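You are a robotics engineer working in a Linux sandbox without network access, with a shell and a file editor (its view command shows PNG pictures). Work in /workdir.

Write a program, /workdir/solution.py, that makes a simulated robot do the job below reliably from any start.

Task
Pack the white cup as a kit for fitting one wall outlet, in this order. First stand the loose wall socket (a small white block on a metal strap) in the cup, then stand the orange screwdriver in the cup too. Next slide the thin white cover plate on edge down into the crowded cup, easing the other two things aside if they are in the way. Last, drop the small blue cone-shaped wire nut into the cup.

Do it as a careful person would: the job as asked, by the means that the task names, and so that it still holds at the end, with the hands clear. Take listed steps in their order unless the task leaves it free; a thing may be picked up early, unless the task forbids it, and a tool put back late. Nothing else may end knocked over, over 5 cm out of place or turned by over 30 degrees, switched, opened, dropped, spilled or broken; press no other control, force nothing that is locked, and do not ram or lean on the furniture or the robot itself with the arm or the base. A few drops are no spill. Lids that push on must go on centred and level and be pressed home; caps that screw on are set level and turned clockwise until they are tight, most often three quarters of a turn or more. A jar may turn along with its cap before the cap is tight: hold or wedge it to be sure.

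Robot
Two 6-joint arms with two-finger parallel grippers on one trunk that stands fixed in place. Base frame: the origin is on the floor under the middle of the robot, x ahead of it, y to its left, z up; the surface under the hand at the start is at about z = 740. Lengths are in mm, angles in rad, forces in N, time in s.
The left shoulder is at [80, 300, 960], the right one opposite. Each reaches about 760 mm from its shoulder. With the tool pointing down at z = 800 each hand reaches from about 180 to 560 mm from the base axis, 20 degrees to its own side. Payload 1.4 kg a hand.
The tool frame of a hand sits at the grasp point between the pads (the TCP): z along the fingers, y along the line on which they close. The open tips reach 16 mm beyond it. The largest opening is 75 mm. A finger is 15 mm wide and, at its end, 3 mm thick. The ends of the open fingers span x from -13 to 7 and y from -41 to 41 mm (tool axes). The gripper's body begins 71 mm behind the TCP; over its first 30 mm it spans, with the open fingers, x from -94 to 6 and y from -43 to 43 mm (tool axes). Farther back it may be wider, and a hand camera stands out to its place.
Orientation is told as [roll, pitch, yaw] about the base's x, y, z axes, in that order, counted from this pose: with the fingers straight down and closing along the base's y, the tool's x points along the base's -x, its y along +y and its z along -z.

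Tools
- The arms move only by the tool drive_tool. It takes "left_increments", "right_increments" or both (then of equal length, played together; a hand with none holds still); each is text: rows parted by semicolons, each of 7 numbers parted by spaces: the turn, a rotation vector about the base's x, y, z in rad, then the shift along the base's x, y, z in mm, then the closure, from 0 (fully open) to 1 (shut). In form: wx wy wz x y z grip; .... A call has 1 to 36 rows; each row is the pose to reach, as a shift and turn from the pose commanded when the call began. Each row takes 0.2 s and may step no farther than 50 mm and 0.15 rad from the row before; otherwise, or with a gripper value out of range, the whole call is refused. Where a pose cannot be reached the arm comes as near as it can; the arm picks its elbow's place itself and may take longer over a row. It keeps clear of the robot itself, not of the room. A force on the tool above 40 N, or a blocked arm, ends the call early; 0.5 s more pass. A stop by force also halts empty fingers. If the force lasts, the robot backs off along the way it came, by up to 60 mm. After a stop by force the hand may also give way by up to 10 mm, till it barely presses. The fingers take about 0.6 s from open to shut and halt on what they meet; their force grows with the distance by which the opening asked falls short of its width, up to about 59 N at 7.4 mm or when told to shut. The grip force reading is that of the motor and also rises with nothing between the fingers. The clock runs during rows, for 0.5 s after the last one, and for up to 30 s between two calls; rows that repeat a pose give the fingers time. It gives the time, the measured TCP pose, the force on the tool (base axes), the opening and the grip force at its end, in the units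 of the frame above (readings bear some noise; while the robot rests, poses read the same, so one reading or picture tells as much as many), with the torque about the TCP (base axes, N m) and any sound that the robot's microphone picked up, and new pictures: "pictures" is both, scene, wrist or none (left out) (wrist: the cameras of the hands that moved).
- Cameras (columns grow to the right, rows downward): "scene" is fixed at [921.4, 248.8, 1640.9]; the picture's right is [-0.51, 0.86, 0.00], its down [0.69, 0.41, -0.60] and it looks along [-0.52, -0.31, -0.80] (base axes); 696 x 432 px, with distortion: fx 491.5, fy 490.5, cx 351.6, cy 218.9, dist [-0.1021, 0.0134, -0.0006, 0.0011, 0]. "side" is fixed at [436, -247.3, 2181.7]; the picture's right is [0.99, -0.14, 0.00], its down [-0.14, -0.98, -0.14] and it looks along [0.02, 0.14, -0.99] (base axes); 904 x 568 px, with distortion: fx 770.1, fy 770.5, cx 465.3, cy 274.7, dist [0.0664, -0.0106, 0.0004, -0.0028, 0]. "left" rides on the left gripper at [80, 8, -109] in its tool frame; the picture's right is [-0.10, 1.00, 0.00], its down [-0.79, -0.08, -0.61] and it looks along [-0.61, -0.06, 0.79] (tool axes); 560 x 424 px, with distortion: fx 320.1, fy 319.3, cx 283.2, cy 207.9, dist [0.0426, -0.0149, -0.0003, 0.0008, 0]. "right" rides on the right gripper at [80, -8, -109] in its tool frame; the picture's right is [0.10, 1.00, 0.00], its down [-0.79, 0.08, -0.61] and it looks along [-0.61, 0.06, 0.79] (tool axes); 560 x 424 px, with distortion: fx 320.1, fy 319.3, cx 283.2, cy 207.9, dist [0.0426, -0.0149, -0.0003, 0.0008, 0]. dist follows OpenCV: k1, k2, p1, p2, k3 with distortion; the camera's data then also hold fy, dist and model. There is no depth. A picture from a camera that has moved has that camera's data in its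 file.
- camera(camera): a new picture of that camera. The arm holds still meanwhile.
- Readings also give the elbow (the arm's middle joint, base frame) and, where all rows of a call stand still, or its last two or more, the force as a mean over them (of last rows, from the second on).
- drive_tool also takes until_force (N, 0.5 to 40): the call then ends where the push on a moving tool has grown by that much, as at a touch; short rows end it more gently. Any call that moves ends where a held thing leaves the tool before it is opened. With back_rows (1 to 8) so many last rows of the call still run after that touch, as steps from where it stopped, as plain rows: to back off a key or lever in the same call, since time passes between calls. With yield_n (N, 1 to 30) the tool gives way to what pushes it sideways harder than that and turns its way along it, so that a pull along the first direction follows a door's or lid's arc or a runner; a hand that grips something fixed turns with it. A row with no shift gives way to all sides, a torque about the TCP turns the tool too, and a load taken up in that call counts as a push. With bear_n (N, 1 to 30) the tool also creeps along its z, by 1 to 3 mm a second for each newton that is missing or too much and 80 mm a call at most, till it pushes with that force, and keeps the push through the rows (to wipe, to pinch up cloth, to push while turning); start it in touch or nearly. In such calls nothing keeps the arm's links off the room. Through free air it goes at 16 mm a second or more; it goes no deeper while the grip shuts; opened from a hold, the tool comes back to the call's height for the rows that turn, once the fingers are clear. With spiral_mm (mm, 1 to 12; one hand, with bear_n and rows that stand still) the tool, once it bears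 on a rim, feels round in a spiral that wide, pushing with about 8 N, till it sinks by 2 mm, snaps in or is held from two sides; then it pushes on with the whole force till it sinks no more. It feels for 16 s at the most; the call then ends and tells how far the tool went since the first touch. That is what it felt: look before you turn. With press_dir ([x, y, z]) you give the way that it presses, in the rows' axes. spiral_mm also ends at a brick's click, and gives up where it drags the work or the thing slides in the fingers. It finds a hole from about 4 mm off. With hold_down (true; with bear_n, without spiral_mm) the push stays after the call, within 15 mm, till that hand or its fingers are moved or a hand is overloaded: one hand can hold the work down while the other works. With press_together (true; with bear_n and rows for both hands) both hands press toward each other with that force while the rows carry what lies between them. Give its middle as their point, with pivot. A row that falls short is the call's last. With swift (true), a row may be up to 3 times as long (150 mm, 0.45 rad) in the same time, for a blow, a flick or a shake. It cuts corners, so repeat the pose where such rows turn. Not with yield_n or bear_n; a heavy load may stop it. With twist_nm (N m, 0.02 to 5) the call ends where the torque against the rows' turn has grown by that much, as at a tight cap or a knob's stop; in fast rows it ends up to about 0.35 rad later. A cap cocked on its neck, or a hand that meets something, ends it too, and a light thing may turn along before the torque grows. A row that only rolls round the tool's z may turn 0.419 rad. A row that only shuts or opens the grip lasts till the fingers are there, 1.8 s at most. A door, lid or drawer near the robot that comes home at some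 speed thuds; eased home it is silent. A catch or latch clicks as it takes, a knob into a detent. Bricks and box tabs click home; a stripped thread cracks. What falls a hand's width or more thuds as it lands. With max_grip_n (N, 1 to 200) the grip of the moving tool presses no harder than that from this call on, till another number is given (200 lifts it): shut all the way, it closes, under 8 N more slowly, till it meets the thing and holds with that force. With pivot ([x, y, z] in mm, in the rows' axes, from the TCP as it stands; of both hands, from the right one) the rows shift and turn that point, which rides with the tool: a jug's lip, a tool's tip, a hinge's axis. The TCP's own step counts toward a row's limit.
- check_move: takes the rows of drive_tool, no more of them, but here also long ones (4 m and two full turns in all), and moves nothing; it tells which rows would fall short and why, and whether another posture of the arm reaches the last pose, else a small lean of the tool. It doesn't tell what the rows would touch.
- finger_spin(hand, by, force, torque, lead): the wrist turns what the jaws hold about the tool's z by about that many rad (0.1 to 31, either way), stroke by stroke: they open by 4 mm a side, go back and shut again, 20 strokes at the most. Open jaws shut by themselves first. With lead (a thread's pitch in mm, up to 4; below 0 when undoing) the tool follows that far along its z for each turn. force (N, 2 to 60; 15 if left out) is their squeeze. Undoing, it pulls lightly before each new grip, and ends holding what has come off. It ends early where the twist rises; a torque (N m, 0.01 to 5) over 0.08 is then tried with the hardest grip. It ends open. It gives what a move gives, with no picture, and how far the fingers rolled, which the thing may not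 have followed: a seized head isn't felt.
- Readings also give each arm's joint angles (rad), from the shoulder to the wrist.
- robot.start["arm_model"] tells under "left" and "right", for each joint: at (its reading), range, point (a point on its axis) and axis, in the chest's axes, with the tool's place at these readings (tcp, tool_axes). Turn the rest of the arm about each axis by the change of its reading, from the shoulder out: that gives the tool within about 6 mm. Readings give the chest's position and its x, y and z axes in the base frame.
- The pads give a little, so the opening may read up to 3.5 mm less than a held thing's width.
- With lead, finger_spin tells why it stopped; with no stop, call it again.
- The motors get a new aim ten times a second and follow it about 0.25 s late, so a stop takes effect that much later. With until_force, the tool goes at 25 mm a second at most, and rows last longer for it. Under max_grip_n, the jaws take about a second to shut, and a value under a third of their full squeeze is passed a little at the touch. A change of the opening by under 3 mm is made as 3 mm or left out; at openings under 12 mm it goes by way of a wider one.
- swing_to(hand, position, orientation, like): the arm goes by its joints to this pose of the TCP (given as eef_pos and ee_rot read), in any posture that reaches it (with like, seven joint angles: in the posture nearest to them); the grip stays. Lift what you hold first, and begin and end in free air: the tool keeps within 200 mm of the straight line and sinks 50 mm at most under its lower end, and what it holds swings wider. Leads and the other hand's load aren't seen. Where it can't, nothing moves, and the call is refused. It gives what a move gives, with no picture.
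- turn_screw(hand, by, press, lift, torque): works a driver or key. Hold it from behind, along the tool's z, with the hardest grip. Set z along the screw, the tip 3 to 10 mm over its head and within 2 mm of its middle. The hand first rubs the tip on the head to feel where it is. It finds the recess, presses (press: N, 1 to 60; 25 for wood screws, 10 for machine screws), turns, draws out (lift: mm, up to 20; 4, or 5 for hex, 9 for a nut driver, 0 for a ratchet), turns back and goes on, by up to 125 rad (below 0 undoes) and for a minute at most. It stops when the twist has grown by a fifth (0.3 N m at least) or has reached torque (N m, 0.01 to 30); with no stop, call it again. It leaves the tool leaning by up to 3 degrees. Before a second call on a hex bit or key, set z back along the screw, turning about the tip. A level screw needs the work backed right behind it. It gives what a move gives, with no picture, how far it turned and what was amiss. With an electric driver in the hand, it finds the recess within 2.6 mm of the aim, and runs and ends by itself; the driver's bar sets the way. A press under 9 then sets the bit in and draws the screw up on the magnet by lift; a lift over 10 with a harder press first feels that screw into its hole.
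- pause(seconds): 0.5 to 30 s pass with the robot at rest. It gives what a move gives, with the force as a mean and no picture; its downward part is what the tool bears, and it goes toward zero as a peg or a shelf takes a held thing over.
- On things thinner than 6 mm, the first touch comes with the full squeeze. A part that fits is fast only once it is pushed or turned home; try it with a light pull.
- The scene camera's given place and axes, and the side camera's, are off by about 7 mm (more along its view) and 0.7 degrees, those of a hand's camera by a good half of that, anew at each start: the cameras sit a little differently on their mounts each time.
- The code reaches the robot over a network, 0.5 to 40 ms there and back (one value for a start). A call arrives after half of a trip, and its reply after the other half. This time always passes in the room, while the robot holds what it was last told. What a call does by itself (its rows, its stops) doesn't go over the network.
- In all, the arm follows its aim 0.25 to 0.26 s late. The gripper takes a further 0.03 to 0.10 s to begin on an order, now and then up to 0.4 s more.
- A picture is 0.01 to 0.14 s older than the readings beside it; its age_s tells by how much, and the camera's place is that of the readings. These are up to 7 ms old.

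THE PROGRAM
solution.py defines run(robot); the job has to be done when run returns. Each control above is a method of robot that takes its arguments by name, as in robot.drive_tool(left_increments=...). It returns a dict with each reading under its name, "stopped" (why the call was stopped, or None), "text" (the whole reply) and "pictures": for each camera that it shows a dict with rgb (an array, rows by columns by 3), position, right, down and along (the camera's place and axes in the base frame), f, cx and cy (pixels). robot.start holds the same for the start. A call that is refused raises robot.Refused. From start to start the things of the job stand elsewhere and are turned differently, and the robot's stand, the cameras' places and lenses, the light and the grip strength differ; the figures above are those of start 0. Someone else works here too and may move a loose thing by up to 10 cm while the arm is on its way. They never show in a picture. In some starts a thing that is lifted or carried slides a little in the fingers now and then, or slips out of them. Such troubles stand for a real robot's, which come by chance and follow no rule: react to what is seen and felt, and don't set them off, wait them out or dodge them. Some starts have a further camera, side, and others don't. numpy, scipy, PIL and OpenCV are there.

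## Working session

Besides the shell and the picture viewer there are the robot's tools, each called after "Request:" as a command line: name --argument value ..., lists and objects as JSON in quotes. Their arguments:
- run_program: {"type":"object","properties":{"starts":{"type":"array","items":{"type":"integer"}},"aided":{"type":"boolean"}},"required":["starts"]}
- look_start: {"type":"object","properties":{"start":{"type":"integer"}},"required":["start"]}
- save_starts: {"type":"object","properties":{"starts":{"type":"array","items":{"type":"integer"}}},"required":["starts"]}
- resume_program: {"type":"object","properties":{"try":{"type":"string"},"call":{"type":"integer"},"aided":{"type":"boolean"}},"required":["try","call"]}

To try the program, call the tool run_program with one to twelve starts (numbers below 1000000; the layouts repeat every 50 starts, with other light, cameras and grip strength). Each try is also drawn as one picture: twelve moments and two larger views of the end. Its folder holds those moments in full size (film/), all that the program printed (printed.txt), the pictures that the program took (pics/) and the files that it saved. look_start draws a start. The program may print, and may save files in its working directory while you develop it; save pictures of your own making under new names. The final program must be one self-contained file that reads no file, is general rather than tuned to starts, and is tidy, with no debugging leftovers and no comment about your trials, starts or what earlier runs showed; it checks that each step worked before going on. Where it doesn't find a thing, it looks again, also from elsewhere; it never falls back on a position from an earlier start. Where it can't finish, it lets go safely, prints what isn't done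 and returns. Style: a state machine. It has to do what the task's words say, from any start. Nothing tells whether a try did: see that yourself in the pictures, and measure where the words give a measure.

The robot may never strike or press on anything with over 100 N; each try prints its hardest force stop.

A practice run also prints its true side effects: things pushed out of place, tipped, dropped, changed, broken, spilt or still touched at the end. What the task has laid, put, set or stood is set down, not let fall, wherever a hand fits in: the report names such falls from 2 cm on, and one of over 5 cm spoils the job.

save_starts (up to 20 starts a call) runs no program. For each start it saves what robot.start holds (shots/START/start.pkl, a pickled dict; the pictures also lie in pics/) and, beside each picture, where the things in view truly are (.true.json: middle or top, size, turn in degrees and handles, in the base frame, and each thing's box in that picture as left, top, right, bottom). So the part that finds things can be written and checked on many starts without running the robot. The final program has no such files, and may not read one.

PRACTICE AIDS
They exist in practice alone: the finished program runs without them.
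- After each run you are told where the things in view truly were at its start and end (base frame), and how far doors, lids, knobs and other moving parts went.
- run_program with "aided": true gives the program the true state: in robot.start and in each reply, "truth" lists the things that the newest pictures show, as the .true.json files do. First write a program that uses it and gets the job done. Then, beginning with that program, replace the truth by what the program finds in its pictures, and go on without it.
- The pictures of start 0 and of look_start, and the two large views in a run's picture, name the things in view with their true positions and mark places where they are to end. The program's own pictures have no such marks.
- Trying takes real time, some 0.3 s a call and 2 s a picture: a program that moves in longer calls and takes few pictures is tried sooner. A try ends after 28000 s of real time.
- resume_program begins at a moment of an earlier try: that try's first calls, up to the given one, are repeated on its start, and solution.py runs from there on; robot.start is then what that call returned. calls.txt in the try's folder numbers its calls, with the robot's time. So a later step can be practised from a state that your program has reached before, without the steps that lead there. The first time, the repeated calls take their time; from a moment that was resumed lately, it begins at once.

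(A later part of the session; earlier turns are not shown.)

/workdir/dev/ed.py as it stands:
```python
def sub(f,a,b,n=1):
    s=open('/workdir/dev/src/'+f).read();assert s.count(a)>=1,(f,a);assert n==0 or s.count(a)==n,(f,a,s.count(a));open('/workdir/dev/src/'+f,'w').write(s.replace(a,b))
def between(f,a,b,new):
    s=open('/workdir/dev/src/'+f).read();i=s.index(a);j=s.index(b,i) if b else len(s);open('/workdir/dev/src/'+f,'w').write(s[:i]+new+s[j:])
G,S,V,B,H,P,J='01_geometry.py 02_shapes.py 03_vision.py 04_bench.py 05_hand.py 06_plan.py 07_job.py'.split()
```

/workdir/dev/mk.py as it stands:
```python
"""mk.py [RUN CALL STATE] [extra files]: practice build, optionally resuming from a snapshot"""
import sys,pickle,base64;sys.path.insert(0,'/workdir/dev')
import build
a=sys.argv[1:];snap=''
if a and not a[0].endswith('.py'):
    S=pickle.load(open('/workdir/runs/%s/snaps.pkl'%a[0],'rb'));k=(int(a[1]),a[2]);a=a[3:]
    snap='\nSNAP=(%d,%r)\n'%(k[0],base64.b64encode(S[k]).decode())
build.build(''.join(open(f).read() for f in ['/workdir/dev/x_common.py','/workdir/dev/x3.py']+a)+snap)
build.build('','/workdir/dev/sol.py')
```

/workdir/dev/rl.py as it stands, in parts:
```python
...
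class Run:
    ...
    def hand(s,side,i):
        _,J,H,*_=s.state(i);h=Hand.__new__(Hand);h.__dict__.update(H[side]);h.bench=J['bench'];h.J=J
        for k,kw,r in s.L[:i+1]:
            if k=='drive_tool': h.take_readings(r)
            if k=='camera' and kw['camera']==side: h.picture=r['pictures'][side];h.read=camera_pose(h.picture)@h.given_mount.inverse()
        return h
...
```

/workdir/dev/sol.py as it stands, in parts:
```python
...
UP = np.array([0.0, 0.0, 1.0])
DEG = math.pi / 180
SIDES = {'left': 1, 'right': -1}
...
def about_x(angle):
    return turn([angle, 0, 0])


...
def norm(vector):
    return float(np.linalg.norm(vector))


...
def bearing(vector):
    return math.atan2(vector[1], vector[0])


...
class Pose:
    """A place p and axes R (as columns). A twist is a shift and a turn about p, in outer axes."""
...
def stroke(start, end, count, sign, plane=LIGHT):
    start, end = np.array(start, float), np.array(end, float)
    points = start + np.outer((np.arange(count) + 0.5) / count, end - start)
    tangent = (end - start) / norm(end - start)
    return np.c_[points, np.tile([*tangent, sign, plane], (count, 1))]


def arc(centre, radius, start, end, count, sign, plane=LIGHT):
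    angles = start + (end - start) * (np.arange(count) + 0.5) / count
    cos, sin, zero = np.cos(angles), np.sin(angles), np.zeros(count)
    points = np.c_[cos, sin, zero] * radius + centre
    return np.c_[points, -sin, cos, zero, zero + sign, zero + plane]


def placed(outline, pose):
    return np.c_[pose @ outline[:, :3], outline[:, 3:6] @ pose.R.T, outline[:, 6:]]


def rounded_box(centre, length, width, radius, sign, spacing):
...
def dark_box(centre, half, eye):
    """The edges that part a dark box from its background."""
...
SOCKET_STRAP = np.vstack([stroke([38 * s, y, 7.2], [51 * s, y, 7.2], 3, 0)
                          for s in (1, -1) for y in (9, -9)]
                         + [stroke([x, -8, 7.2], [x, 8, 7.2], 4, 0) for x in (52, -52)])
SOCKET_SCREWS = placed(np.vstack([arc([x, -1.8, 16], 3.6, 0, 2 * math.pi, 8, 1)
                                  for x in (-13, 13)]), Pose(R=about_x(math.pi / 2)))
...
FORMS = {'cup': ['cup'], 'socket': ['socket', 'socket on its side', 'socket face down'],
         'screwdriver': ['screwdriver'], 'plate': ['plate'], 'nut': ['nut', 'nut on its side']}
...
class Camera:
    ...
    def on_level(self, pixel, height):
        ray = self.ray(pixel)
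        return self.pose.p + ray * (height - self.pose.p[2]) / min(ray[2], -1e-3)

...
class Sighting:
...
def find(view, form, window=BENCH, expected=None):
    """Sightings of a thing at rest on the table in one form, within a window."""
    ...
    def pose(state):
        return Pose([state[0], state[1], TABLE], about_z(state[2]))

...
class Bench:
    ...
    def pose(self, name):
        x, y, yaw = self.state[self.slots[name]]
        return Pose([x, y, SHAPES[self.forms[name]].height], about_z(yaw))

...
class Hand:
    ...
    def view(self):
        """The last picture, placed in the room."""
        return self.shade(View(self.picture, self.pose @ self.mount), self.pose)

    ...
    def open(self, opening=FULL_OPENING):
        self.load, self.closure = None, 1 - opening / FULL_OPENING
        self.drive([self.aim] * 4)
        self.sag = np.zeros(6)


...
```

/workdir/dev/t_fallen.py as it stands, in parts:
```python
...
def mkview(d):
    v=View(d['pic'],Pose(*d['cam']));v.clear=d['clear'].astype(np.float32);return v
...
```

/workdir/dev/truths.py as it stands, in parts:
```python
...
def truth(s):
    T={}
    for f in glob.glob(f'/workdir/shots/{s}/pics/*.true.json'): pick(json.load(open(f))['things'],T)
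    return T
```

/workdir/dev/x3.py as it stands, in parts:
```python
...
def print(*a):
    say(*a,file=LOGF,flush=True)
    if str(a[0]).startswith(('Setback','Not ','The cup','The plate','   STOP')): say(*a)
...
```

View /tmp/o.png

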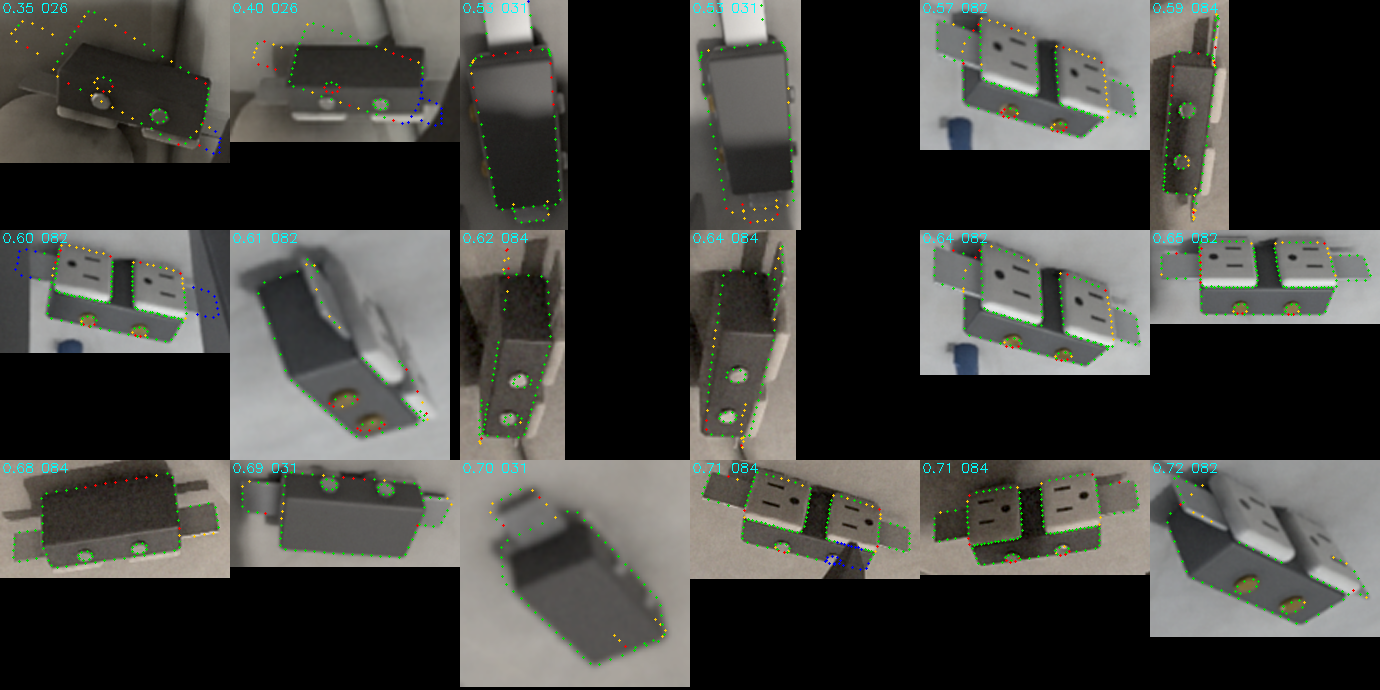

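```bash
cd /workdir; cp dev/sol.py /tmp/sol_old.py; python3 - <<'E'
exec(open('dev/ed.py').read())
between(S,"SOCKET_SCREWS = ","CUP_RIM =",'''SOCKET_SCREWS = placed(np.vstack([arc([x, -3, 19], 3.6, 0, 2 * math.pi, 8, 0.7)
                                  for x in (-13, 13)]), Pose(R=about_x(math.pi / 2)))
SOCKET_SHADED_FACES = np.vstack([rounded_box([x, 0, 9.5], 27.7, 32.6, 3, 0.5, 3.5)
                                 for x in (-19.3, 19.3)])
SOCKET_SEAMS = np.vstack([stroke([x + 13, -15.3, 8], [x - 13, -15.3, 8], 7, -1)
                          for x in (-19.3, 19.3)])
''')
between(S,"        parts = [dark_box(","        return placed(np.vstack(parts), Pose(R=about_x(roll)))",'''        body = dark_box(np.array([0, 0, -1.5]), np.array([32, 15.3, 9.5]), eye)
        parts = [body[body[:, 2] < 7.8], SOCKET_SEAMS] if eye[2] > 8 else [body]
        parts += [SOCKET_STRAP] + [
            rows for rows, normal in ((SOCKET_SHADED_FACES, UP), (SOCKET_SCREWS, [0, -1, 0]))
            if eye @ normal > 0.33 * norm(eye)]
''')
E
python3 dev/mk.py; cp dev/final_072.py solution.py
cat > dev/t_fallen4.py <<'E'
import sys;A=sys.argv[1:]
exec(open('/workdir/dev/t_fallen.py').read().split("if __name__")[0])
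if A==['old']: exec(open('/tmp/sol_old.py').read())
hit=[];fp=[]
for d in D:
    v=mkview(d);c=np.array(d['t']['centre']);form='socket on its side' if d['t']['tilt']<135 else 'socket face down';W=np.array([c[:2]-140,c[:2]+140])
    F=sorted([x for f in FORMS['socket'] for x in find(v,f,W)],key=lambda x:-x.score)
    good=[x for x in F if x.form==form and norm((x.pose.p-c)[:2])<18 and abs(math.remainder(bearing(x.pose.R[:,0])-(d['t']['yaw']+90)*DEG,math.pi))<.2]
    hit.append((form,good[0].score if good else 0,max([x.score for x in F if x not in good]+[0])))
for f in FORMS['socket'][1:]:
    H=np.array([h[1:] for h in hit if h[0]==f]);print(f,len(H),'right & >.58:',((H[:,0]>.58)&(H[:,0]>H[:,1])).sum(),'wrong & >.58',((H[:,1]>.58)&(H[:,1]>H[:,0])).sum(),np.sort(H[:,0]*100).round())
up=[]
for run in ('070_start8004','070_start8218','070_start8427','070_start8640','081_start20','081_start37','082_start16'):
    R=Run(run);I=[i for i,(k,kw,r) in enumerate(R.L) if k=='camera' and kw['camera'] in SIDES]
    for i in I[::max(1,len(I)//14)]:
        h=R.hand(R.L[i][1]['camera'],i)
        if h.load: continue
        v=h.view();c=np.array(R.truth(i,'socket')['centre']);m=v.on_level(v.middle-[0,60],752);W=np.array([m[:2]-160,m[:2]+160])
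        F=[x for f in FORMS['socket'][1:] for x in find(v,f,W)]
        fp.append(max([x.score for x in F if norm((x.pose.p-c)[:2])>40]+[0]))
        if R.truth(i,'socket')['tilt']<5: up+=[max([x.score for x in F if norm((x.pose.p-c)[:2])<40]+[0])]
print('false',len(fp),np.sort(np.array(fp)*100).round()[-12:],'on upright',np.sort(np.array(up)*100).round()[-8:])
E
export OMP_NUM_THREADS=1; time (python3 dev/t_fallen4.py old > /tmp/m1.txt 2>&1 & python3 dev/t_fallen4.py new > /tmp/m2.txt 2>&1; wait); cat /tmp/m1.txt /tmp/m2.txt
```

```text
socket on its side 41 right & >.58: 11 wrong & >.58 8 [ 0.  0.  0.  0.  0.  0.  0.  0.  0.  0. 30. 32. 39. 39. 39. 39. 42. 42. 42. 43. 44. 46. 46. 47. 47. 47. 51. 51. 51. 51. 59. 59. 61. 63. 66. 68. 70. 73. 79. 81. 84.]
socket face down 17 right & >.58: 5 wrong & >.58 1 [ 0.  0.  0.  0. 36. 43. 46. 48. 50. 53. 55. 58. 61. 67. 68. 69. 69.]
false 119 [51. 51. 51. 52. 52. 52. 53. 53. 54. 58. 60. 60.] on upright [46. 46. 46. 47. 51. 51. 52. 60.]
socket on its side 41 right & >.58: 31 wrong & >.58 4 [ 0.  0.  0.  0.  0.  0. 47. 54. 55. 57. 59. 60. 61. 63. 63. 64. 64. 64. 65. 65. 67. 67. 68. 68. 68. 70. 70. 71. 72. 72. 72. 73. 74. 75. 75. 76. 80. 81. 81. 86. 87.]
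socket face down 17 right & >.58: 8 wrong & >.58 1 [ 0.  0.  0.  0.  0. 39. 42. 44. 57. 62. 67. 69. 70. 70. 72. 72. 73.]
false 119 [50. 50. 51. 52. 52. 53. 54. 54. 55. 56. 59. 62.] on upright [46. 47. 49. 49. 50. 51. 52. 61.]
real	2m50.314s
user	5m33.909s
sys	0m0.848s
```

```bash
cd /workdir && ls dev dev/src && cmp solution.py dev/final_072.py && echo same && wc -l dev/src/* solution.py && diff -r dev/src dev/src_072 | head -300
```

```text
dev:
__pycache__
back.py
build.py
col.py
cups.py
e_a.py
ed.py
edge0.py
final.py
final_037.py
final_039.py
final_051.py
final_057.py
final_072.py
fing.pkl
fingfit.py
fric.py
held.pkl
kin1.py
kin2.py
kin3.py
kin4.py
kinobs.pkl
lay.py
lib.py
m1.png
m2.png
m_cup.png
m_plate.png
m_socket.png
mk.py
mk_fallen.py
mont.py
moves.py
objfit.py
objfit2.py
ov.py
peek.py
peek2.py
plan0.py
probe.py
rect.py
rl.py
seq.py
show.py
slips.py
smoke.py
sol.py
src
src_015
src_016
src_023
src_025
src_027
src_028
src_031
src_037
src_048
src_051
src_057
src_072
src_081
summ.py
t_a.py
t_a2.py
t_aim.py
t_b.py
t_body.py
t_cl.py
t_cup.py
t_drv.py
t_drv2.py
t_fallen.py
t_fallen2.py
t_fallen3.py
t_fallen4.py
t_find.py
t_fric.py
t_ho.py
t_ho2.py
t_ih.py
t_kf.py
t_kp.py
t_land.py
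t_land2.py
t_meet.py
t_meet2.py
t_moved.py
t_moved2.py
t_mv.py
t_mv2.py
t_n.py
t_near.py
t_near2.py
t_nf.py
t_nut.py
t_pl.py
t_plan.py
t_post.py
t_prof.py
t_r.py
t_r2.py
t_r3.py
t_r4.py
t_rel.py
t_side.py
t_sp.py
t_w.py
t_w2.py
t_w3.py
t_w4.py
t_why.py
t_zone.py
tr.sh
truths.py
v1.py
v2.py
v3.py
verify.py
viz.py
x1.py
x2.py
x3.py
x4.py
x5.py
x6.py
x7.py
x8.py
x_common.py
x_fallen.py
x_nosh.py
x_spare.py
x_spare2.py

dev/src:
01_geometry.py
02_shapes.py
03_vision.py
04_bench.py
05_hand.py
06_plan.py
07_job.py
same
   213 dev/src/01_geometry.py
   231 dev/src/02_shapes.py
   434 dev/src/03_vision.py
    98 dev/src/04_bench.py
   194 dev/src/05_hand.py
   332 dev/src/06_plan.py
   694 dev/src/07_job.py
  2156 solution.py
  4352 total
diff -r dev/src/02_shapes.py dev/src_072/02_shapes.py
83c83
< SOCKET_SCREWS = placed(np.vstack([arc([x, -3, 19], 3.6, 0, 2 * math.pi, 8, 0.7)
---
> SOCKET_SCREWS = placed(np.vstack([arc([x, -1.8, 16], 3.6, 0, 2 * math.pi, 8, 1)
85,88d84
< SOCKET_SHADED_FACES = np.vstack([rounded_box([x, 0, 9.5], 27.7, 32.6, 3, 0.5, 3.5)
<                                  for x in (-19.3, 19.3)])
< SOCKET_SEAMS = np.vstack([stroke([x + 13, -15.3, 8], [x - 13, -15.3, 8], 7, -1)
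<                           for x in (-19.3, 19.3)])
119,123c115,117
<         body = dark_box(np.array([0, 0, -1.5]), np.array([32, 15.3, 9.5]), eye)
<         parts = [body[body[:, 2] < 7.8], SOCKET_SEAMS] if eye[2] > 8 else [body]
<         parts += [SOCKET_STRAP] + [
<             rows for rows, normal in ((SOCKET_SHADED_FACES, UP), (SOCKET_SCREWS, [0, -1, 0]))
<             if eye @ normal > 0.33 * norm(eye)]
---
>         parts = [dark_box(np.array([0, 0, -2.7]), np.array([32, 15.3, 9.4]), eye), SOCKET_STRAP]
>         parts += [rows for rows, normal in ((SOCKET_FACES, UP), (SOCKET_SCREWS, [0, -1, 0]))
>                   if eye @ normal > 0.35 * norm(eye)]
diff -r dev/src/06_plan.py dev/src_072/06_plan.py
143,145c143,144
<     to the fingers, leans are those of the fingers to one side, and turns are those of the whole
<     grasp about an upright pivot on x. A thing that has fallen over is rolled onward by so many
<     degrees before it is let go.
---
>     to the fingers, and turns are those of the whole grasp about an upright pivot on x. A thing that
>     has fallen over is rolled onward by so many degrees before it is let go.
149c148
<                  leans=(0,), turns=(0,), pivot=0, roll=0):
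---
>                  turns=(0,), pivot=0, roll=0):
154,155c153
<         for along, slant, lean, yaw in itertools.product(
<                 places, np.radians(slants), np.radians(leans), np.radians(turns)):
---
>         for along, slant, yaw in itertools.product(places, np.array(slants) * DEG, turns):
157,161c155,158
<             height = TABLE + tips + opening / 2 * abs(math.sin(lean)) - SHAPES[form].height
<             grasp = Pose([along, 0, height], about_x(lean)) @ Pose(
<                 [-16 * math.cos(slant), 0, depth],
<                 about_y(slant - math.pi / 2) @ np.diag([1.0, -1.0, -1.0]))
<             self.grasps.append(grasp.turned_about(heading(0) * pivot, about_z(yaw)))
---
>             height = TABLE + tips + depth - SHAPES[form].height
>             grasp = Pose([along - 16 * math.cos(slant), 0, height],
>                          about_y(slant - math.pi / 2) @ np.diag([1.0, -1.0, -1.0]))
>             self.grasps.append(grasp.turned_about(heading(0) * pivot, about_z(yaw * DEG)))
200,211d196
< # Further ways to shift a thing that lies close beside another, or at the end of the arms' reach.
< SPARE_GRIPS = [
<     PACKING_GRIPS['socket'], PACKING_GRIPS['screwdriver'], PACKING_GRIPS['plate'],
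<     Grip('socket', [0, 28], [90, 105, 120, 132], tips=2, opening=48, width=34, force=35,
<          leans=(0, 15, -15)),
<     Grip('socket on its side', [24, -24], [90, 105, 120, 130],
<          tips=12, opening=42, width=23, force=35, turns=(0, 180), roll=58),
<     Grip('socket face down', [24, -24], [90, 105, 120, 130],
<          tips=9, opening=50, width=34, force=35, roll=74),
<     Grip('screwdriver', [-59, -30], [90, 105, 120, 132], tips=2.5, opening=48, width=30.5,
<          force=45, slack=6, leans=(0, 15, -15), turns=(0, 180), pivot=-45),
<     Grip('plate', [50], [120, 128, 135], tips=0, opening=75, width=69.5, force=30)]
diff -r dev/src/07_job.py dev/src_072/07_job.py
317,319c317,318
<         for spare in SPARE_GRIPS:
<             if spare.form == form and not any(worth > 0.3 for worth, _, _ in options):
<                 options.append(shifted(spare))
---
>         if grip.form == form and not any(worth > 0.3 for worth, _, _ in options):
>             options.append(shifted(PACKING_GRIPS[form]))
```

```bash
cd /workdir && cat dev/src/07_job.py
```

```text
# ----------------------------------------------------------------------------------------- job

ORDER = ('socket', 'screwdriver', 'plate', 'nut')
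PATIENCE = 18           # how many setbacks the job may have
MAX_EASINGS = 3
MAX_STEPS = 300

# Places of a thing's foot in the cup's axes, with y toward the side that the screwdriver's handle
# is to lean to, and the least and most lean toward x that a thing has on its way in.
HOVER = {'socket': (3, 0, 128), 'screwdriver': (-18, 0, 128), 'plate': (-24, 0, 128),
         'nut': (-12, -14, 145)}
LEANS = {'socket': (1, 4), 'screwdriver': (-1, 9), 'plate': (-4, 2)}
HANDLE_BEARING = 72 * DEG


class Job:
    """The state machine. Each state is a method that returns the next state."""

    def __init__(self, robot):
        self.robot, self.bench = robot, Bench()
        self.hands = {side: Hand(robot, side, self.bench) for side in SIDES}
        self.left, self.right = self.hands['left'], self.hands['right']
        self.todo = list(ORDER)
        self.setbacks = 0
        self.hints = {}             # where the fixed cameras last showed each thing, best first
        self.near_edge = BENCH[1, 0]    # the table reaches at least this far toward the robot
        self.facing = 0.0           # the heading of the cup's x
        self.side = 1               # 1 if the cup's y is to the left, -1 if to the right
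        self.packed = {}            # how the things stand in the cup, in its axes
        self.cup_is_fresh = False   # whether it was found anew since the load was taken
        self.pick = self.spot = None
        self.misses = 0             # how often in a row the fingers have closed amiss
        self.easings = 0            # how often something has been in the plate's way
        self.proud = 0.0            # how far over the cup's floor the plate had to be left
        self.lost_at = np.zeros(3)  # where a hand on its way to a grasp last saw nothing

    def run(self):
        state = self.begin
        for _ in range(MAX_STEPS):
            try:
                state = state()
            except (Trouble, self.robot.Refused) as trouble:
                print('Setback:', trouble)
                self.setbacks += getattr(trouble, 'weight', 1)
                state = self.recover if self.setbacks <= PATIENCE else None
            if not state:
                break
        self.finish()

    @property
    def name(self):
        return self.todo[0]

    # --- getting about

    def blocks(self, but=None):
        """The obstacles, leaving one thing out."""
        blocks = [CHEST, *SHOULDERS] + [thing_block(self.bench.forms[name], self.bench.pose(name))
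                                        for name in self.bench.known if name != but]
        for name, pose in self.bench.clutter.items():
            blocks += [Block(pose, *part[:3], TABLE + part[3]) for part in CLUTTER[name].bulk]
        if 'screwdriver' in self.packed:
            neck, butt = self.cup_frame() @ self.packed['screwdriver'] @ [[-5, 0, 0], [-102, 0, 0]]
            blocks.append(Block(Pose((neck + butt) / 2, about_z(bearing(butt - neck))),
                                norm((butt - neck)[:2]) / 2, 0, 18, butt[2] + 8))
        return blocks

    def travel(self, hand, goal, blocks=()):
        hand.trail = []
        hand.follow(route(hand, goal, self.blocks() + list(blocks)))

    def rest(self, hand, blocks=()):
        if norm(hand.pose.p - resting_pose(hand.side).p) > 25:
            self.travel(hand, resting_pose(hand.side), blocks)

    def alone(self, hand):
        """Clear the other arm out of a hand's way."""
        self.rest(self.right if hand is self.left else self.left)
        return hand

    # --- finding things

    def sightings(self, view, name, window=BENCH, expected=None):
        """What a picture shows of a thing, best first. After a setback it may have fallen over."""
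        forms = FORMS[name] if self.setbacks and name == self.name else FORMS[name][:1]
        believed = self.bench.forms[name]
        found = [seen for form in forms
                 for seen in find(view, form, window, expected if form == believed else None)]
        return sorted(found, key=lambda seen: -seen.score - 0.05 * (seen.form == believed))

    def survey(self):
        """Look at the whole bench with the fixed cameras."""
        held = [hand.load.name for hand in self.hands.values() if hand.load]
        sightings = {name: [] for name in ['cup'] + self.todo if name not in held}
        for hand in self.hands.values():
            self.rest(hand)
        for camera in sorted(set(self.robot.start['pictures']) - set(SIDES)):
            picture = self.robot.camera(camera=camera)['pictures'][camera]
            view = View(picture, camera_pose(picture))
            for name, found in sightings.items():
                for seen in self.sightings(view, name):
                    seen.pose.p = view.on_level(view.project(seen.pose.p), SHAPES[seen.form].height)
                    found.append(seen)
            for name in set(CLUTTER) - set(self.bench.clutter):
                self.note_clutter(view, name)
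        for name, found in sightings.items():
            hints = self.hints[name] = []
            for seen in sorted(found, key=lambda seen: -seen.score):
                if (seen.score > SHAPES[seen.form].proof - 0.08
                        and all(norm(seen.pose.p - other.pose.p) > 60 for other in hints)):
                    hints.append(seen)
            if hints and (name not in self.bench.known
                          or norm(hints[0].pose.p - self.bench.pose(name).p) > 45):
                self.believe(name, hints[0])

    def believe(self, name, hint):
        self.bench.put(name, hint.pose, form=hint.form)

    def note_clutter(self, view, name):
        seen = find_clutter(view, name)
        if seen:
            self.bench.clutter[name] = seen.pose

    def sight(self, hand, name, radius, hidden=lambda view: view):
        """Find a thing in a hand's last picture, within a radius of where it is thought to be."""
        view, expected = hidden(hand.view()), self.bench.pose(name)
        if name != 'cup' and self.name != ORDER[0]:
            view.blind(self.cup_frame() @ MOUTH)
        window = np.array([expected.p[:2] - radius, expected.p[:2] + radius])
        for seen in self.sightings(view, name, window, expected)[:2]:
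            from_tool = hand.pose.inverse() @ seen.pose
            proof = SHAPES[seen.form].proof - 0.1 * (norm(seen.pose.p - expected.p) < 15)
            if seen.score > proof and self.bench.observe(name, seen, hand.side, hand.read):
                if name != 'cup':
                    self.near_edge = min(self.near_edge,
                                         footprint(seen.form, self.bench.pose(name))[:, 0].min())
                return hand.pose @ from_tool
        return None

    def look(self, hand, name, radius=140):
        """Take a picture and find a thing in it, and also whatever else it shows well."""
        hand.shoot()
        seen = self.sight(hand, name, radius)
        if seen:
            view = hand.view()
            for other in sorted(self.bench.known - {name}):
                if view.shows(self.extent(other)).mean() > 0.85:
                    self.sight(hand, other, 40)
            for other in CLUTTER:
                self.note_clutter(view, other)
        return seen is not None

    def extent(self, name, border=0):
        """Points that a picture should show of a thing."""
        length, width, _ = SHAPES[name].half + border
        points = lattice((-length, 0, length), (-width, 0, width), (0,))
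        if name == 'cup':
            points = np.vstack([CUP_RIM[40::4, :3], lattice((-30, 30), (-30, 30), (-60,))])
        return self.bench.pose(name) @ points

    def visit(self, hand, name):
        """Look for a thing where it is thought to be, from up to two places."""
        slopes = (30, 40, 50, 60) if name == 'cup' else (40, 50, 60, 72, 85)
        tried = []
        for pose in viewpoints(hand, self.extent(name, 35), self.blocks(), 225, slopes):
            if all(norm(pose.p - other.p) > 70 for other in tried):
                self.travel(hand, pose)
                if self.look(hand, name):
                    return True
                tried.append(pose)
            if len(tried) == 2:
                break
        return False

    def looker(self, name):
        far_right = self.bench.pose(name).p[1] < (0 if name == 'screwdriver' else -130)
        return self.alone(self.right if far_right and name != 'cup' else self.left)

    def sweep(self, name):
        """Search the bench with the hands' cameras, part by part."""
        for x, y in ((440, 100), (440, 380), (600, 240), (440, -200), (560, -50)):
            hand = self.alone(self.left if y > 0 else self.right)
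            part = lattice((-100, 0, 100), (-130, 0, 130), (0,)) + [x, y, TABLE]
            for pose in itertools.islice(viewpoints(hand, part, self.blocks(), 330, (45, 60)), 1):
                self.travel(hand, pose)
                hand.shoot()
                for seen in self.sightings(hand.view(), name)[:1]:
                    if seen.score > SHAPES[seen.form].proof - 0.08:
                        yield seen

    def seek(self, name):
        """Get a close sighting: where the thing was, where the fixed cameras hint, or anywhere."""
        if name in self.bench.known and self.visit(self.looker(name), name):
            return
        self.survey()
        for hint in itertools.chain(self.hints[name][:3], self.sweep(name)):
            self.believe(name, hint)
            if self.visit(self.looker(name), name):
                return
        self.bench.known.discard(name)
        raise Missing(f'the {name} was not found')

    def left_arm(self):
        """The room that the left arm takes up."""
        tool = self.left.pose.p
        return Block(Pose((tool + shoulder('left')) / 2, about_z(outward('left', tool))),
                     norm((tool - shoulder('left'))[:2]) / 2, 0, 70, 1400)

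    def take_post(self):
        """Bring the right hand's camera to where it sees the cup and what is over it, sidelong."""
        frame, arm = self.cup_frame(), self.left_arm()
        points = frame @ np.vstack([lattice((-40, 40), (-40, 40), (0, 106)),
                                    lattice((-15,), (-30, 30), (150, 190, 235))])
        self.right.closure = 0.0
        for pose in viewpoints(self.right, points, self.blocks() + [arm], 260, (15, 25),
                               self.facing + np.array([60, 65, 55, 50, 70, 45, 40, 80]) * DEG):
            self.travel(self.right, pose, [arm])
            return

    def cup_view(self, hand, cup):
        """A hand's last picture in the cup's axes, given where that picture shows the cup."""
        tool = self.cup_frame().inverse() @ (hand.pose - (cup.p - self.bench.pose('cup').p))
        return hand.shade(View(hand.picture, tool @ hand.mount), tool)

    def watch(self):
        """With the right hand's camera, find the cup, and how the left hand's load stands to it."""
        left, right, load = self.left, self.right, self.left.load
        right.shoot()
        cup = self.sight(right, 'cup', 130, lambda view: left.shade(view, left.pose))
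        if cup and load and load.name != 'nut':
            tool = self.cup_frame().inverse() @ left.pose
            view = left.shade(self.cup_view(right, cup), tool, load=False)
            seen = find_held(view, load.name, tool, load.pose)
            self.trace('watch', left, seen, tool)
            if seen.score > 0.22:
                load.pose = tool.inverse() @ seen.pose
        return cup is not None

    def trace(self, *args):
        pass

    # --- states: fetching

    def begin(self):
        self.survey()
        for name in self.bench.known - {'cup'}:
            self.near_edge = min(self.near_edge,
                                 footprint(name, self.bench.pose(name))[:, 0].min() + 20)
        return self.find_cup

    def find_cup(self):
        """Find the cup with the left hand, and let the right hand's camera learn where that is."""
        self.seek('cup')
        if self.name == ORDER[0]:
            self.facing = outward('left', self.bench.pose('cup').p)
            self.side = max((1, -1), key=self.room_for_handle)
        self.take_post()
        self.watch()
        return self.inspect if self.name in self.packed else self.locate

    def follow_cup(self):
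        """Find the cup again without the left hand's camera, which its load blinds."""
        before = self.bench.pose('cup').p
        self.survey()
        for hint in self.hints['cup'][:2]:
            unmoved = norm(hint.pose.p - before) < 30
            self.bench.put('cup', Pose(before) if unmoved else hint.pose, 4.0 if unmoved else 20.0)
            self.take_post()
            if self.watch() or unmoved:
                self.cup_is_fresh = True
                return self.carry
        self.bench.put('cup', Pose(before))
        raise Missing('the cup was not found')

    def room_for_handle(self, side):
        """How far the screwdriver's handle would be from the things that are picked up after it."""
        handle = self.cup_frame() @ (80 * heading(side * HANDLE_BEARING))
        return min([150] + [norm(self.bench.pose(name).p - handle)
                            for name in self.bench.known & {'plate', 'nut'}])

    def packing_grip(self):
        """The grip for the next thing, with the slants at which the arm can put it in the cup."""
        name, frame = self.name, self.cup_frame()

        def reach(grasp):
            return min(inverse('left', frame @ stood(name, UP * z, (lean, 0)) @ grasp)[1]
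                       for z in (0, 150) for lean in LEANS[name]) / MIN_MARGIN

        if name == 'nut':
            return PACKING_GRIPS[self.bench.forms[name]]
        return PACKING_GRIPS[name].narrowed(reach)

    def locate(self):
        self.cup_is_fresh = False
        self.seek(self.name)
        return self.choose

    def choose(self):
        """Take the thing for packing if the left hand can; else hand it over or shift it first."""
        name, form = self.name, self.bench.forms[self.name]
        grip, pose, blocks = self.packing_grip(), self.bench.pose(name), self.blocks(but=name)

        def shifted(first_grip):
            return plan_shift(self.hands, first_grip, grip, pose, blocks, self.near_edge)

        options = []
        if grip.form == form:
            options += [(pick.worth + 0.4, pick, None)
                        for pick in picks([self.left], grip, pose, blocks)[:1]]
        if name == 'screwdriver':
            options += [(pick.worth + 0.3, pick, None)
                        for pick in picks([self.right], SHIFTING_GRIPS[form], pose, blocks)[:1]]
        if not any(worth > 0.95 for worth, _, _ in options):
            options.append(shifted(SHIFTING_GRIPS[form]))
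        for spare in SPARE_GRIPS:
            if spare.form == form and not any(worth > 0.3 for worth, _, _ in options):
< truncated lines 319-370 >
...ist: norm(twist[3:]))
        return thing.twisted(nearest * [1, 1, 0.6, 0.4, 0.4, 1])

    def span_plate(self, hand, tool):
        """Get the fingers down beside the plate: one slides up to its edge, then the other sinks.

        If the first one sticks on the table, it is tried a little higher.
        """
        finger = max((1, -1), key=lambda finger: straddle_ease(
            hand, tool, finger, self.pick.grip, self.blocks(but='plate')))
        across = finger * tool.R[:, 1]
        for height in (0, 2, 4):
            hand.settle(straddle(tool, finger, 6, 10), 2.0, step=5)
            hand.move(straddle(tool, finger, 6, height), step=3)
            for out in (-5, -8, -11):
                hand.move(straddle(tool, finger, out, height - 0.5), step=3)
                self.trace('at grasp', hand, straddle(tool, finger, 0, 0))
                if (hand.pose.p - straddle(tool, finger, -0.5, 0).p) @ across < 0:
                    hand.move(*(tool + across * out + UP * up for up in (1, -4)), step=3)
                    return
        hand.move(tool + LIFT)
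        raise Trouble('the fingers did not get round the plate')

    def grasp(self):
        hand, name, grip = self.hands[self.pick.side], self.name, self.pick.grip
        thing = self.line_up(hand, 20 if name == 'plate' else 32)
        tool = thing @ self.pick.grasp - UP * (0, 1.5, 3, -1.5)[self.misses % 4]
        self.bench.loosen(name, 15.0)
        if name == 'plate':
            self.span_plate(hand, tool)
        else:
            hand.settle(tool + UP * 10, 1.2, step=8)
            hand.move(tool, step=4)
        self.trace('at grasp', hand, tool)
        hand.grip(grip.force)
        self.trace('gripped', hand)
        self.misses = 0 if grip.holds(hand) else self.misses + 1
        if self.misses:
            hand.open(grip.opening)
            hand.move(tool + LIFT)
            raise Trouble(f'the fingers did not close on the {name} as they should')
        held = hand.pose.inverse() @ thing
        held.p[1] = 0
        hand.load = Load(name, held, hand.opening)
        self.bench.known.discard(name)
        hand.move(tool + UP * 25, tool + LIFT)
        if self.spot:
            return self.shift
        return self.carry if hand is self.left else self.hand_over

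    def put_down(self, hand, spot, opening):
        name, tool = hand.load.name, spot @ hand.load.pose.inverse()
        self.travel(hand, tool + LIFT)
        hand.settle(tool + UP * 14, 2.0)
        hand.move(tool - UP * 3, step=4)
        hand.relax()
        self.trace('shifted', hand, tool)
        hand.open(opening)
        self.bench.put(name, spot, 8.0)
        clear = tool @ Pose([0, 0, -26])
        hand.move(clear, clear + UP * 36)

    def shift(self):
        """Put the thing down again, where and as the left hand can take it for packing."""
        self.put_down(self.hands[self.pick.side], self.spot, self.pick.grip.opening)
        return self.locate if self.pick.grip.roll else self.choose

    def hand_over(self):
        """Pass the screwdriver from the right hand to the left, which takes it from behind."""
        left, right, grip = self.left, self.right, self.packing_grip()
        grasp = Pose(R=about_x(math.pi)) @ Pose([-62, 0, -4], grip.grasps[0].R)
        thing = meeting(right, grasp, self.blocks(), self.near_edge)
        self.travel(right, thing @ right.load.pose.inverse())
        thing = right.pose @ right.load.pose
        left.closure = 0.0
        self.travel(left, thing @ grasp @ Pose([30, 0, -70]),
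                    [Block(Pose(thing.p - [0, 100, 0]), 110, 100, 15, 1200)])
        for stand_off, aside in (([30, 0, -70], 16), ([8, 0, -36], 6)):
            left.settle(thing @ grasp @ Pose(stand_off), 3.0)
            left.shoot()
            guess = left.pose.inverse() @ thing
            seen = find_in_fingers(left.own_view(), 'screwdriver', guess, aside)
            self.trace('meet', left, seen, left.pose.inverse() @ thing)
            if seen.score > 0.3:
                thing = left.pose @ seen.pose
        left.settle(thing @ grasp, 1.5, step=8)
        left.grip(grip.force)
        self.trace('gripped', left)
        if not grip.holds(left):
            left.open()
            left.move(left.pose @ BACK)
            raise Trouble('the left hand missed the screwdriver')
        left.load = Load('screwdriver', grasp.inverse() @ Pose(R=about_x(math.pi)), left.opening)
        right.open(60)
        right.move(right.pose @ BACK)
        self.rest(right, [Block(Pose(thing.p + [0, 100, 0]), 110, 100, 15, 1200)])
        return self.carry

    # --- states: packing

    def cup_frame(self):
        return Pose([*self.bench.pose('cup').p[:2], FLOOR], about_z(self.facing))

    def standing(self, foot, lean=(0, 0)):
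        """The left tool's pose that stands its load on a place in the cup, leaning by degrees."""
        load, frame = self.left.load, self.cup_frame()
        foot = np.array(foot) * [1, self.side, 1]

        def tool(extra):
            if load.name == 'nut':
                axes = tool_axes(self.facing, (62 - extra) * DEG)
                return Pose(frame @ (foot + UP * self.proud) - axes @ load.pose.p, axes)
            return (frame @ stood(load.name, foot, (lean[0] + extra, lean[1] * self.side))
                    @ load.pose.inverse())

        return max((tool(extra) for extra in sorted(range(-10, 11), key=abs)),
                   key=lambda pose: min(self.left.margin(pose), 0.02))

    def carry(self):
        """Bring the load over the cup, coming from the side that is free."""
        hand, place = self.alone(self.left), np.array(HOVER[self.name])
        self.travel(hand, self.standing(place + [-30, 0, 22]))
        hand.settle(self.standing(place + [0, 0, 6]), 3.0, step=10)
        return self.align

    def align(self):
        """Check from the side that the load is over the cup, and put that right."""
        cup = self.bench.pose('cup').p
        self.bench.loosen('cup', 4.0)
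        self.take_post()
        if not self.watch() and not self.cup_is_fresh:
            return self.follow_cup
        if norm(self.bench.pose('cup').p - cup) > 15:
            return self.carry
        self.rest(self.right, [self.left_arm()])
        self.left.settle(self.standing(HOVER[self.name]), 1.2)
        self.trace('hover', self.left)
        return {'socket': self.stand_socket, 'screwdriver': self.stand_screwdriver,
                'plate': self.slide_plate, 'nut': self.drop_nut}[self.name]

    def foot(self):
        """Where in the cup the foot of the left hand's load is."""
        load = self.left.load
        place = self.cup_frame().inverse() @ (self.left.pose @ load.pose @ FOOT[load.name])
        return place * [1, self.side, 1]

    def lower(self, *stages, step=4, slack=12):
        """Move the load through stages (foot, lean), and tell whether it came down so far.

        If it stays just a little too high, the joints may have stuck, and it is led on once more.
        """
        poses, limit = [self.standing(*stage) for stage in stages], max(stages[-1][0][2], 0) + slack
        self.left.move(*poses, step=step)
        if -2 < self.foot()[2] - limit < 7:
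            self.left.lead(poses[-1])
        self.trace('h%d' % stages[-1][0][2], self.left)
        return self.foot()[2] < limit

    def let_go(self, openings, *way_out):
        """Open the left hand by stages, and leave by shifts (back along the fingers, up)."""
        hand, load = self.left, self.left.load
        self.trace('down', hand)
        hand.loosen_grip()
        self.packed[load.name] = self.cup_frame().inverse() @ hand.pose @ load.pose
        for opening in openings:
            hand.open(opening)
        pose = hand.pose
        hand.move(*(pose @ Pose([0, 0, -back]) + UP * up for back, up in way_out), step=10)
        return self.inspect

    def stand_socket(self):
        """Stand the socket nearly upright against the far wall, for its foot slides if it leans."""
        slant = math.degrees(math.acos(self.left.load.pose.R[2, 0]))
        lean = min(max(3, slant - 68), 8)
        wall = 17 - 1.5 * lean
        self.left.move(self.standing((3, -1, 80), (1, 0)), step=10)
        self.left.settle(self.standing((wall - 4, -2, 16), (lean, 0)), 1.5, step=10)
        self.trace('h16', self.left)
        if not self.lower(*(((wall + 2, -2, z), (lean, 0)) for z in (9, -3)), step=3):
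            raise Blocked('the socket did not reach the floor of the cup')
        return self.let_go([21.5, 25, 30], (10, 22), (60, 50))

    def stand_screwdriver(self):
        """Stand the screwdriver across the cup, before the socket, with its neck on the rim."""
        way = heading(HANDLE_BEARING)
        self.left.move(self.standing((-14, 0, 50)), step=12)
        self.left.settle(self.standing(-24 * way + UP * 14, 24 * way), 2.0, step=8)
        self.trace('h14', self.left)
        if not self.lower((-29 * way + UP * 7, 27 * way), (-30 * way - UP * 1, 27.5 * way), step=3):
            raise Blocked('the screwdriver did not reach the floor of the cup')
        self.left.relax()
        return self.let_go([FULL_OPENING], (40, 0), (80, 10))

    def slide_plate(self):
        """Put the plate in corner first, and slide it down till the fingers are on the rim."""
        self.left.settle(self.standing((-22, 3, 119), (0, -10)), 1.2)
        self.left.settle(self.standing((-9, 3, 119), (0, -10)), 1.2, step=5)
        self.trace('h119', self.left)
        for stages in ((((-9, 3, 103), (0, -10)),),
                       (((-9, -3, 103), (0, -10)), ((-9, -3, 93), (0, -9)), ((-9, 0, 75), (0, 0))),
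                       (((-8, 0, 48), (-1, 0)),), (((-6, 0, 25), (-2, 0)),)):
            if not self.lower(*stages, slack=8):
                return self.ease_aside
        if not self.lower(((-4, 0, 14), (-2, 0)), ((-4, 0, 3), (-2, 0)), step=3, slack=13):
            return self.ease_aside
        return self.leave_plate

    def leave_plate(self):
        self.left.relax()
        return self.let_go([FULL_OPENING], (20, 4), (70, 25))

    def ease_aside(self):
        """Ease what stops the plate toward the far wall, and draw the plate out to try again.

        What has not given way after a few tries is jammed, and more would only push the cup off.
        """
        foot = self.foot() * [1, 0, 1]
        self.easings += 1
        if self.easings > MAX_EASINGS and foot[2] < 55:
            self.proud = foot[2]
            return self.leave_plate
        shifts = [0, 0, 4], [8, 0, 8], [0, 0, 12]
        self.left.move(*(self.standing(foot + shift) for shift in shifts), step=3)
        raise Blocked('something was in the way of the plate')

    def drop_nut(self):
        """Drop the nut before the plate, or behind it if the plate leans on the near rim."""
        top = self.packed['plate'] @ [-57, 0, 0]
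        place = (-25, -4, 123) if top[0] > -11 else (2, -21, 123)
        self.left.settle(self.standing(place), 1.5, step=8)
        return self.let_go([34], (15, 15), (70, 30))

    def inspect(self):
        """Make sure that the cup still stands, and that the thing is in it and not beside it."""
        hand, name = self.left, self.name
        hand.closure = 0.0
        self.bench.loosen('cup', 10.0)
        if not self.visit(self.alone(hand), 'cup'):
            self.seek('cup')
        view = self.cup_view(hand, self.sight(hand, 'cup', 20) or self.bench.pose('cup'))
        seen = find_in_cup(view, name) if name != 'nut' else None
        self.trace('inspect', hand, seen)
        if seen and seen.score > 0.3:
            self.packed[name] = seen.pose
        elif self.lies_by_cup(name) or name not in self.packed:
            self.packed.pop(name, None)
            return self.locate
        self.bench.known.discard(name)
        self.todo.pop(0)
        return self.locate if self.todo else None

    def lies_by_cup(self, name):
        self.survey()
        for hint in self.hints[name][:2]:
            if norm((hint.pose.p - self.cup_frame().p)[:2]) < 250:
                self.believe(name, hint)
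                if self.visit(self.looker(name), name):
                    return True
        return False

    # --- states: setbacks

    def free(self, hand):
        """Take a hand out from among the things: with a load the way it came, else backward."""
        if hand.closure == 1 and not hand.load:
            hand.open(min(FULL_OPENING, hand.opening + 12))
        backward = [hand.pose @ Pose([0, 0, -back]) + UP * back / 4 for back in (30, 60, 90)]
        way = []
        for pose in [hand.pose] + (hand.trail[::-1] if hand.load else backward):
            way.append(pose)
            if hand_gap(self.blocks(), pose, hand.opening, hand.load) > 12:
                break
        if way[1:]:
            hand.move(*way[1:], step=8)

    def fold(self, hand):
        """Bring an arm to rest, and put its aim right if that has gone astray."""
        for step in (self.free, self.rest):
            with contextlib.suppress(Unreachable):
                step(hand)
        if hand.astray:
            hand.swing(resting_pose(hand.side))

    def recover(self):
        """Get the hands clear, and take the step up again from what they hold."""
        left, right = self.left, self.right
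        lost_at_cup = (self.name in self.bench.known and 'cup' in self.bench.known and norm(
            (self.bench.pose(self.name).p - self.cup_frame().p)[:2]) < 60)
        if left.load and right.load:
            right.open()
        if norm(left.pose.p - right.pose.p) < 130:
            empty = right if left.load else left
            empty.open()
            empty.move(empty.pose @ BACK)
        self.fold(right)
        self.fold(left)
        if left.load or right.load:
            self.bench.loosen('cup', 10.0)
            return self.shift if self.spot else self.carry if left.load else self.hand_over
        if 'cup' not in self.bench.known:
            return self.find_cup
        return self.inspect if lost_at_cup or self.name in self.packed else self.locate

    def finish(self):
        """Put down what is still held, fold the arms away, and tell what is not done."""
        for hand in self.hands.values():
            try:
                if self.todo:
                    self.fold(hand)
                spot = hand.load and plan_put_down(hand, self.blocks(), self.near_edge)
                if spot:
                    self.put_down(hand, spot, min(FULL_OPENING, hand.load.width + 24))
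                self.rest(hand)
            except (Trouble, self.robot.Refused) as trouble:
                print('Setback:', trouble)
        if self.proud:
            print(f'The plate is in the cup, but {self.proud:.0f} mm short of its floor.')
        if self.todo:
            print('Not seen to be packed: ' + ', '.join(self.todo))
        elif not self.proud:
            print('The cup is packed.')


def run(robot):
    Job(robot).run()
```

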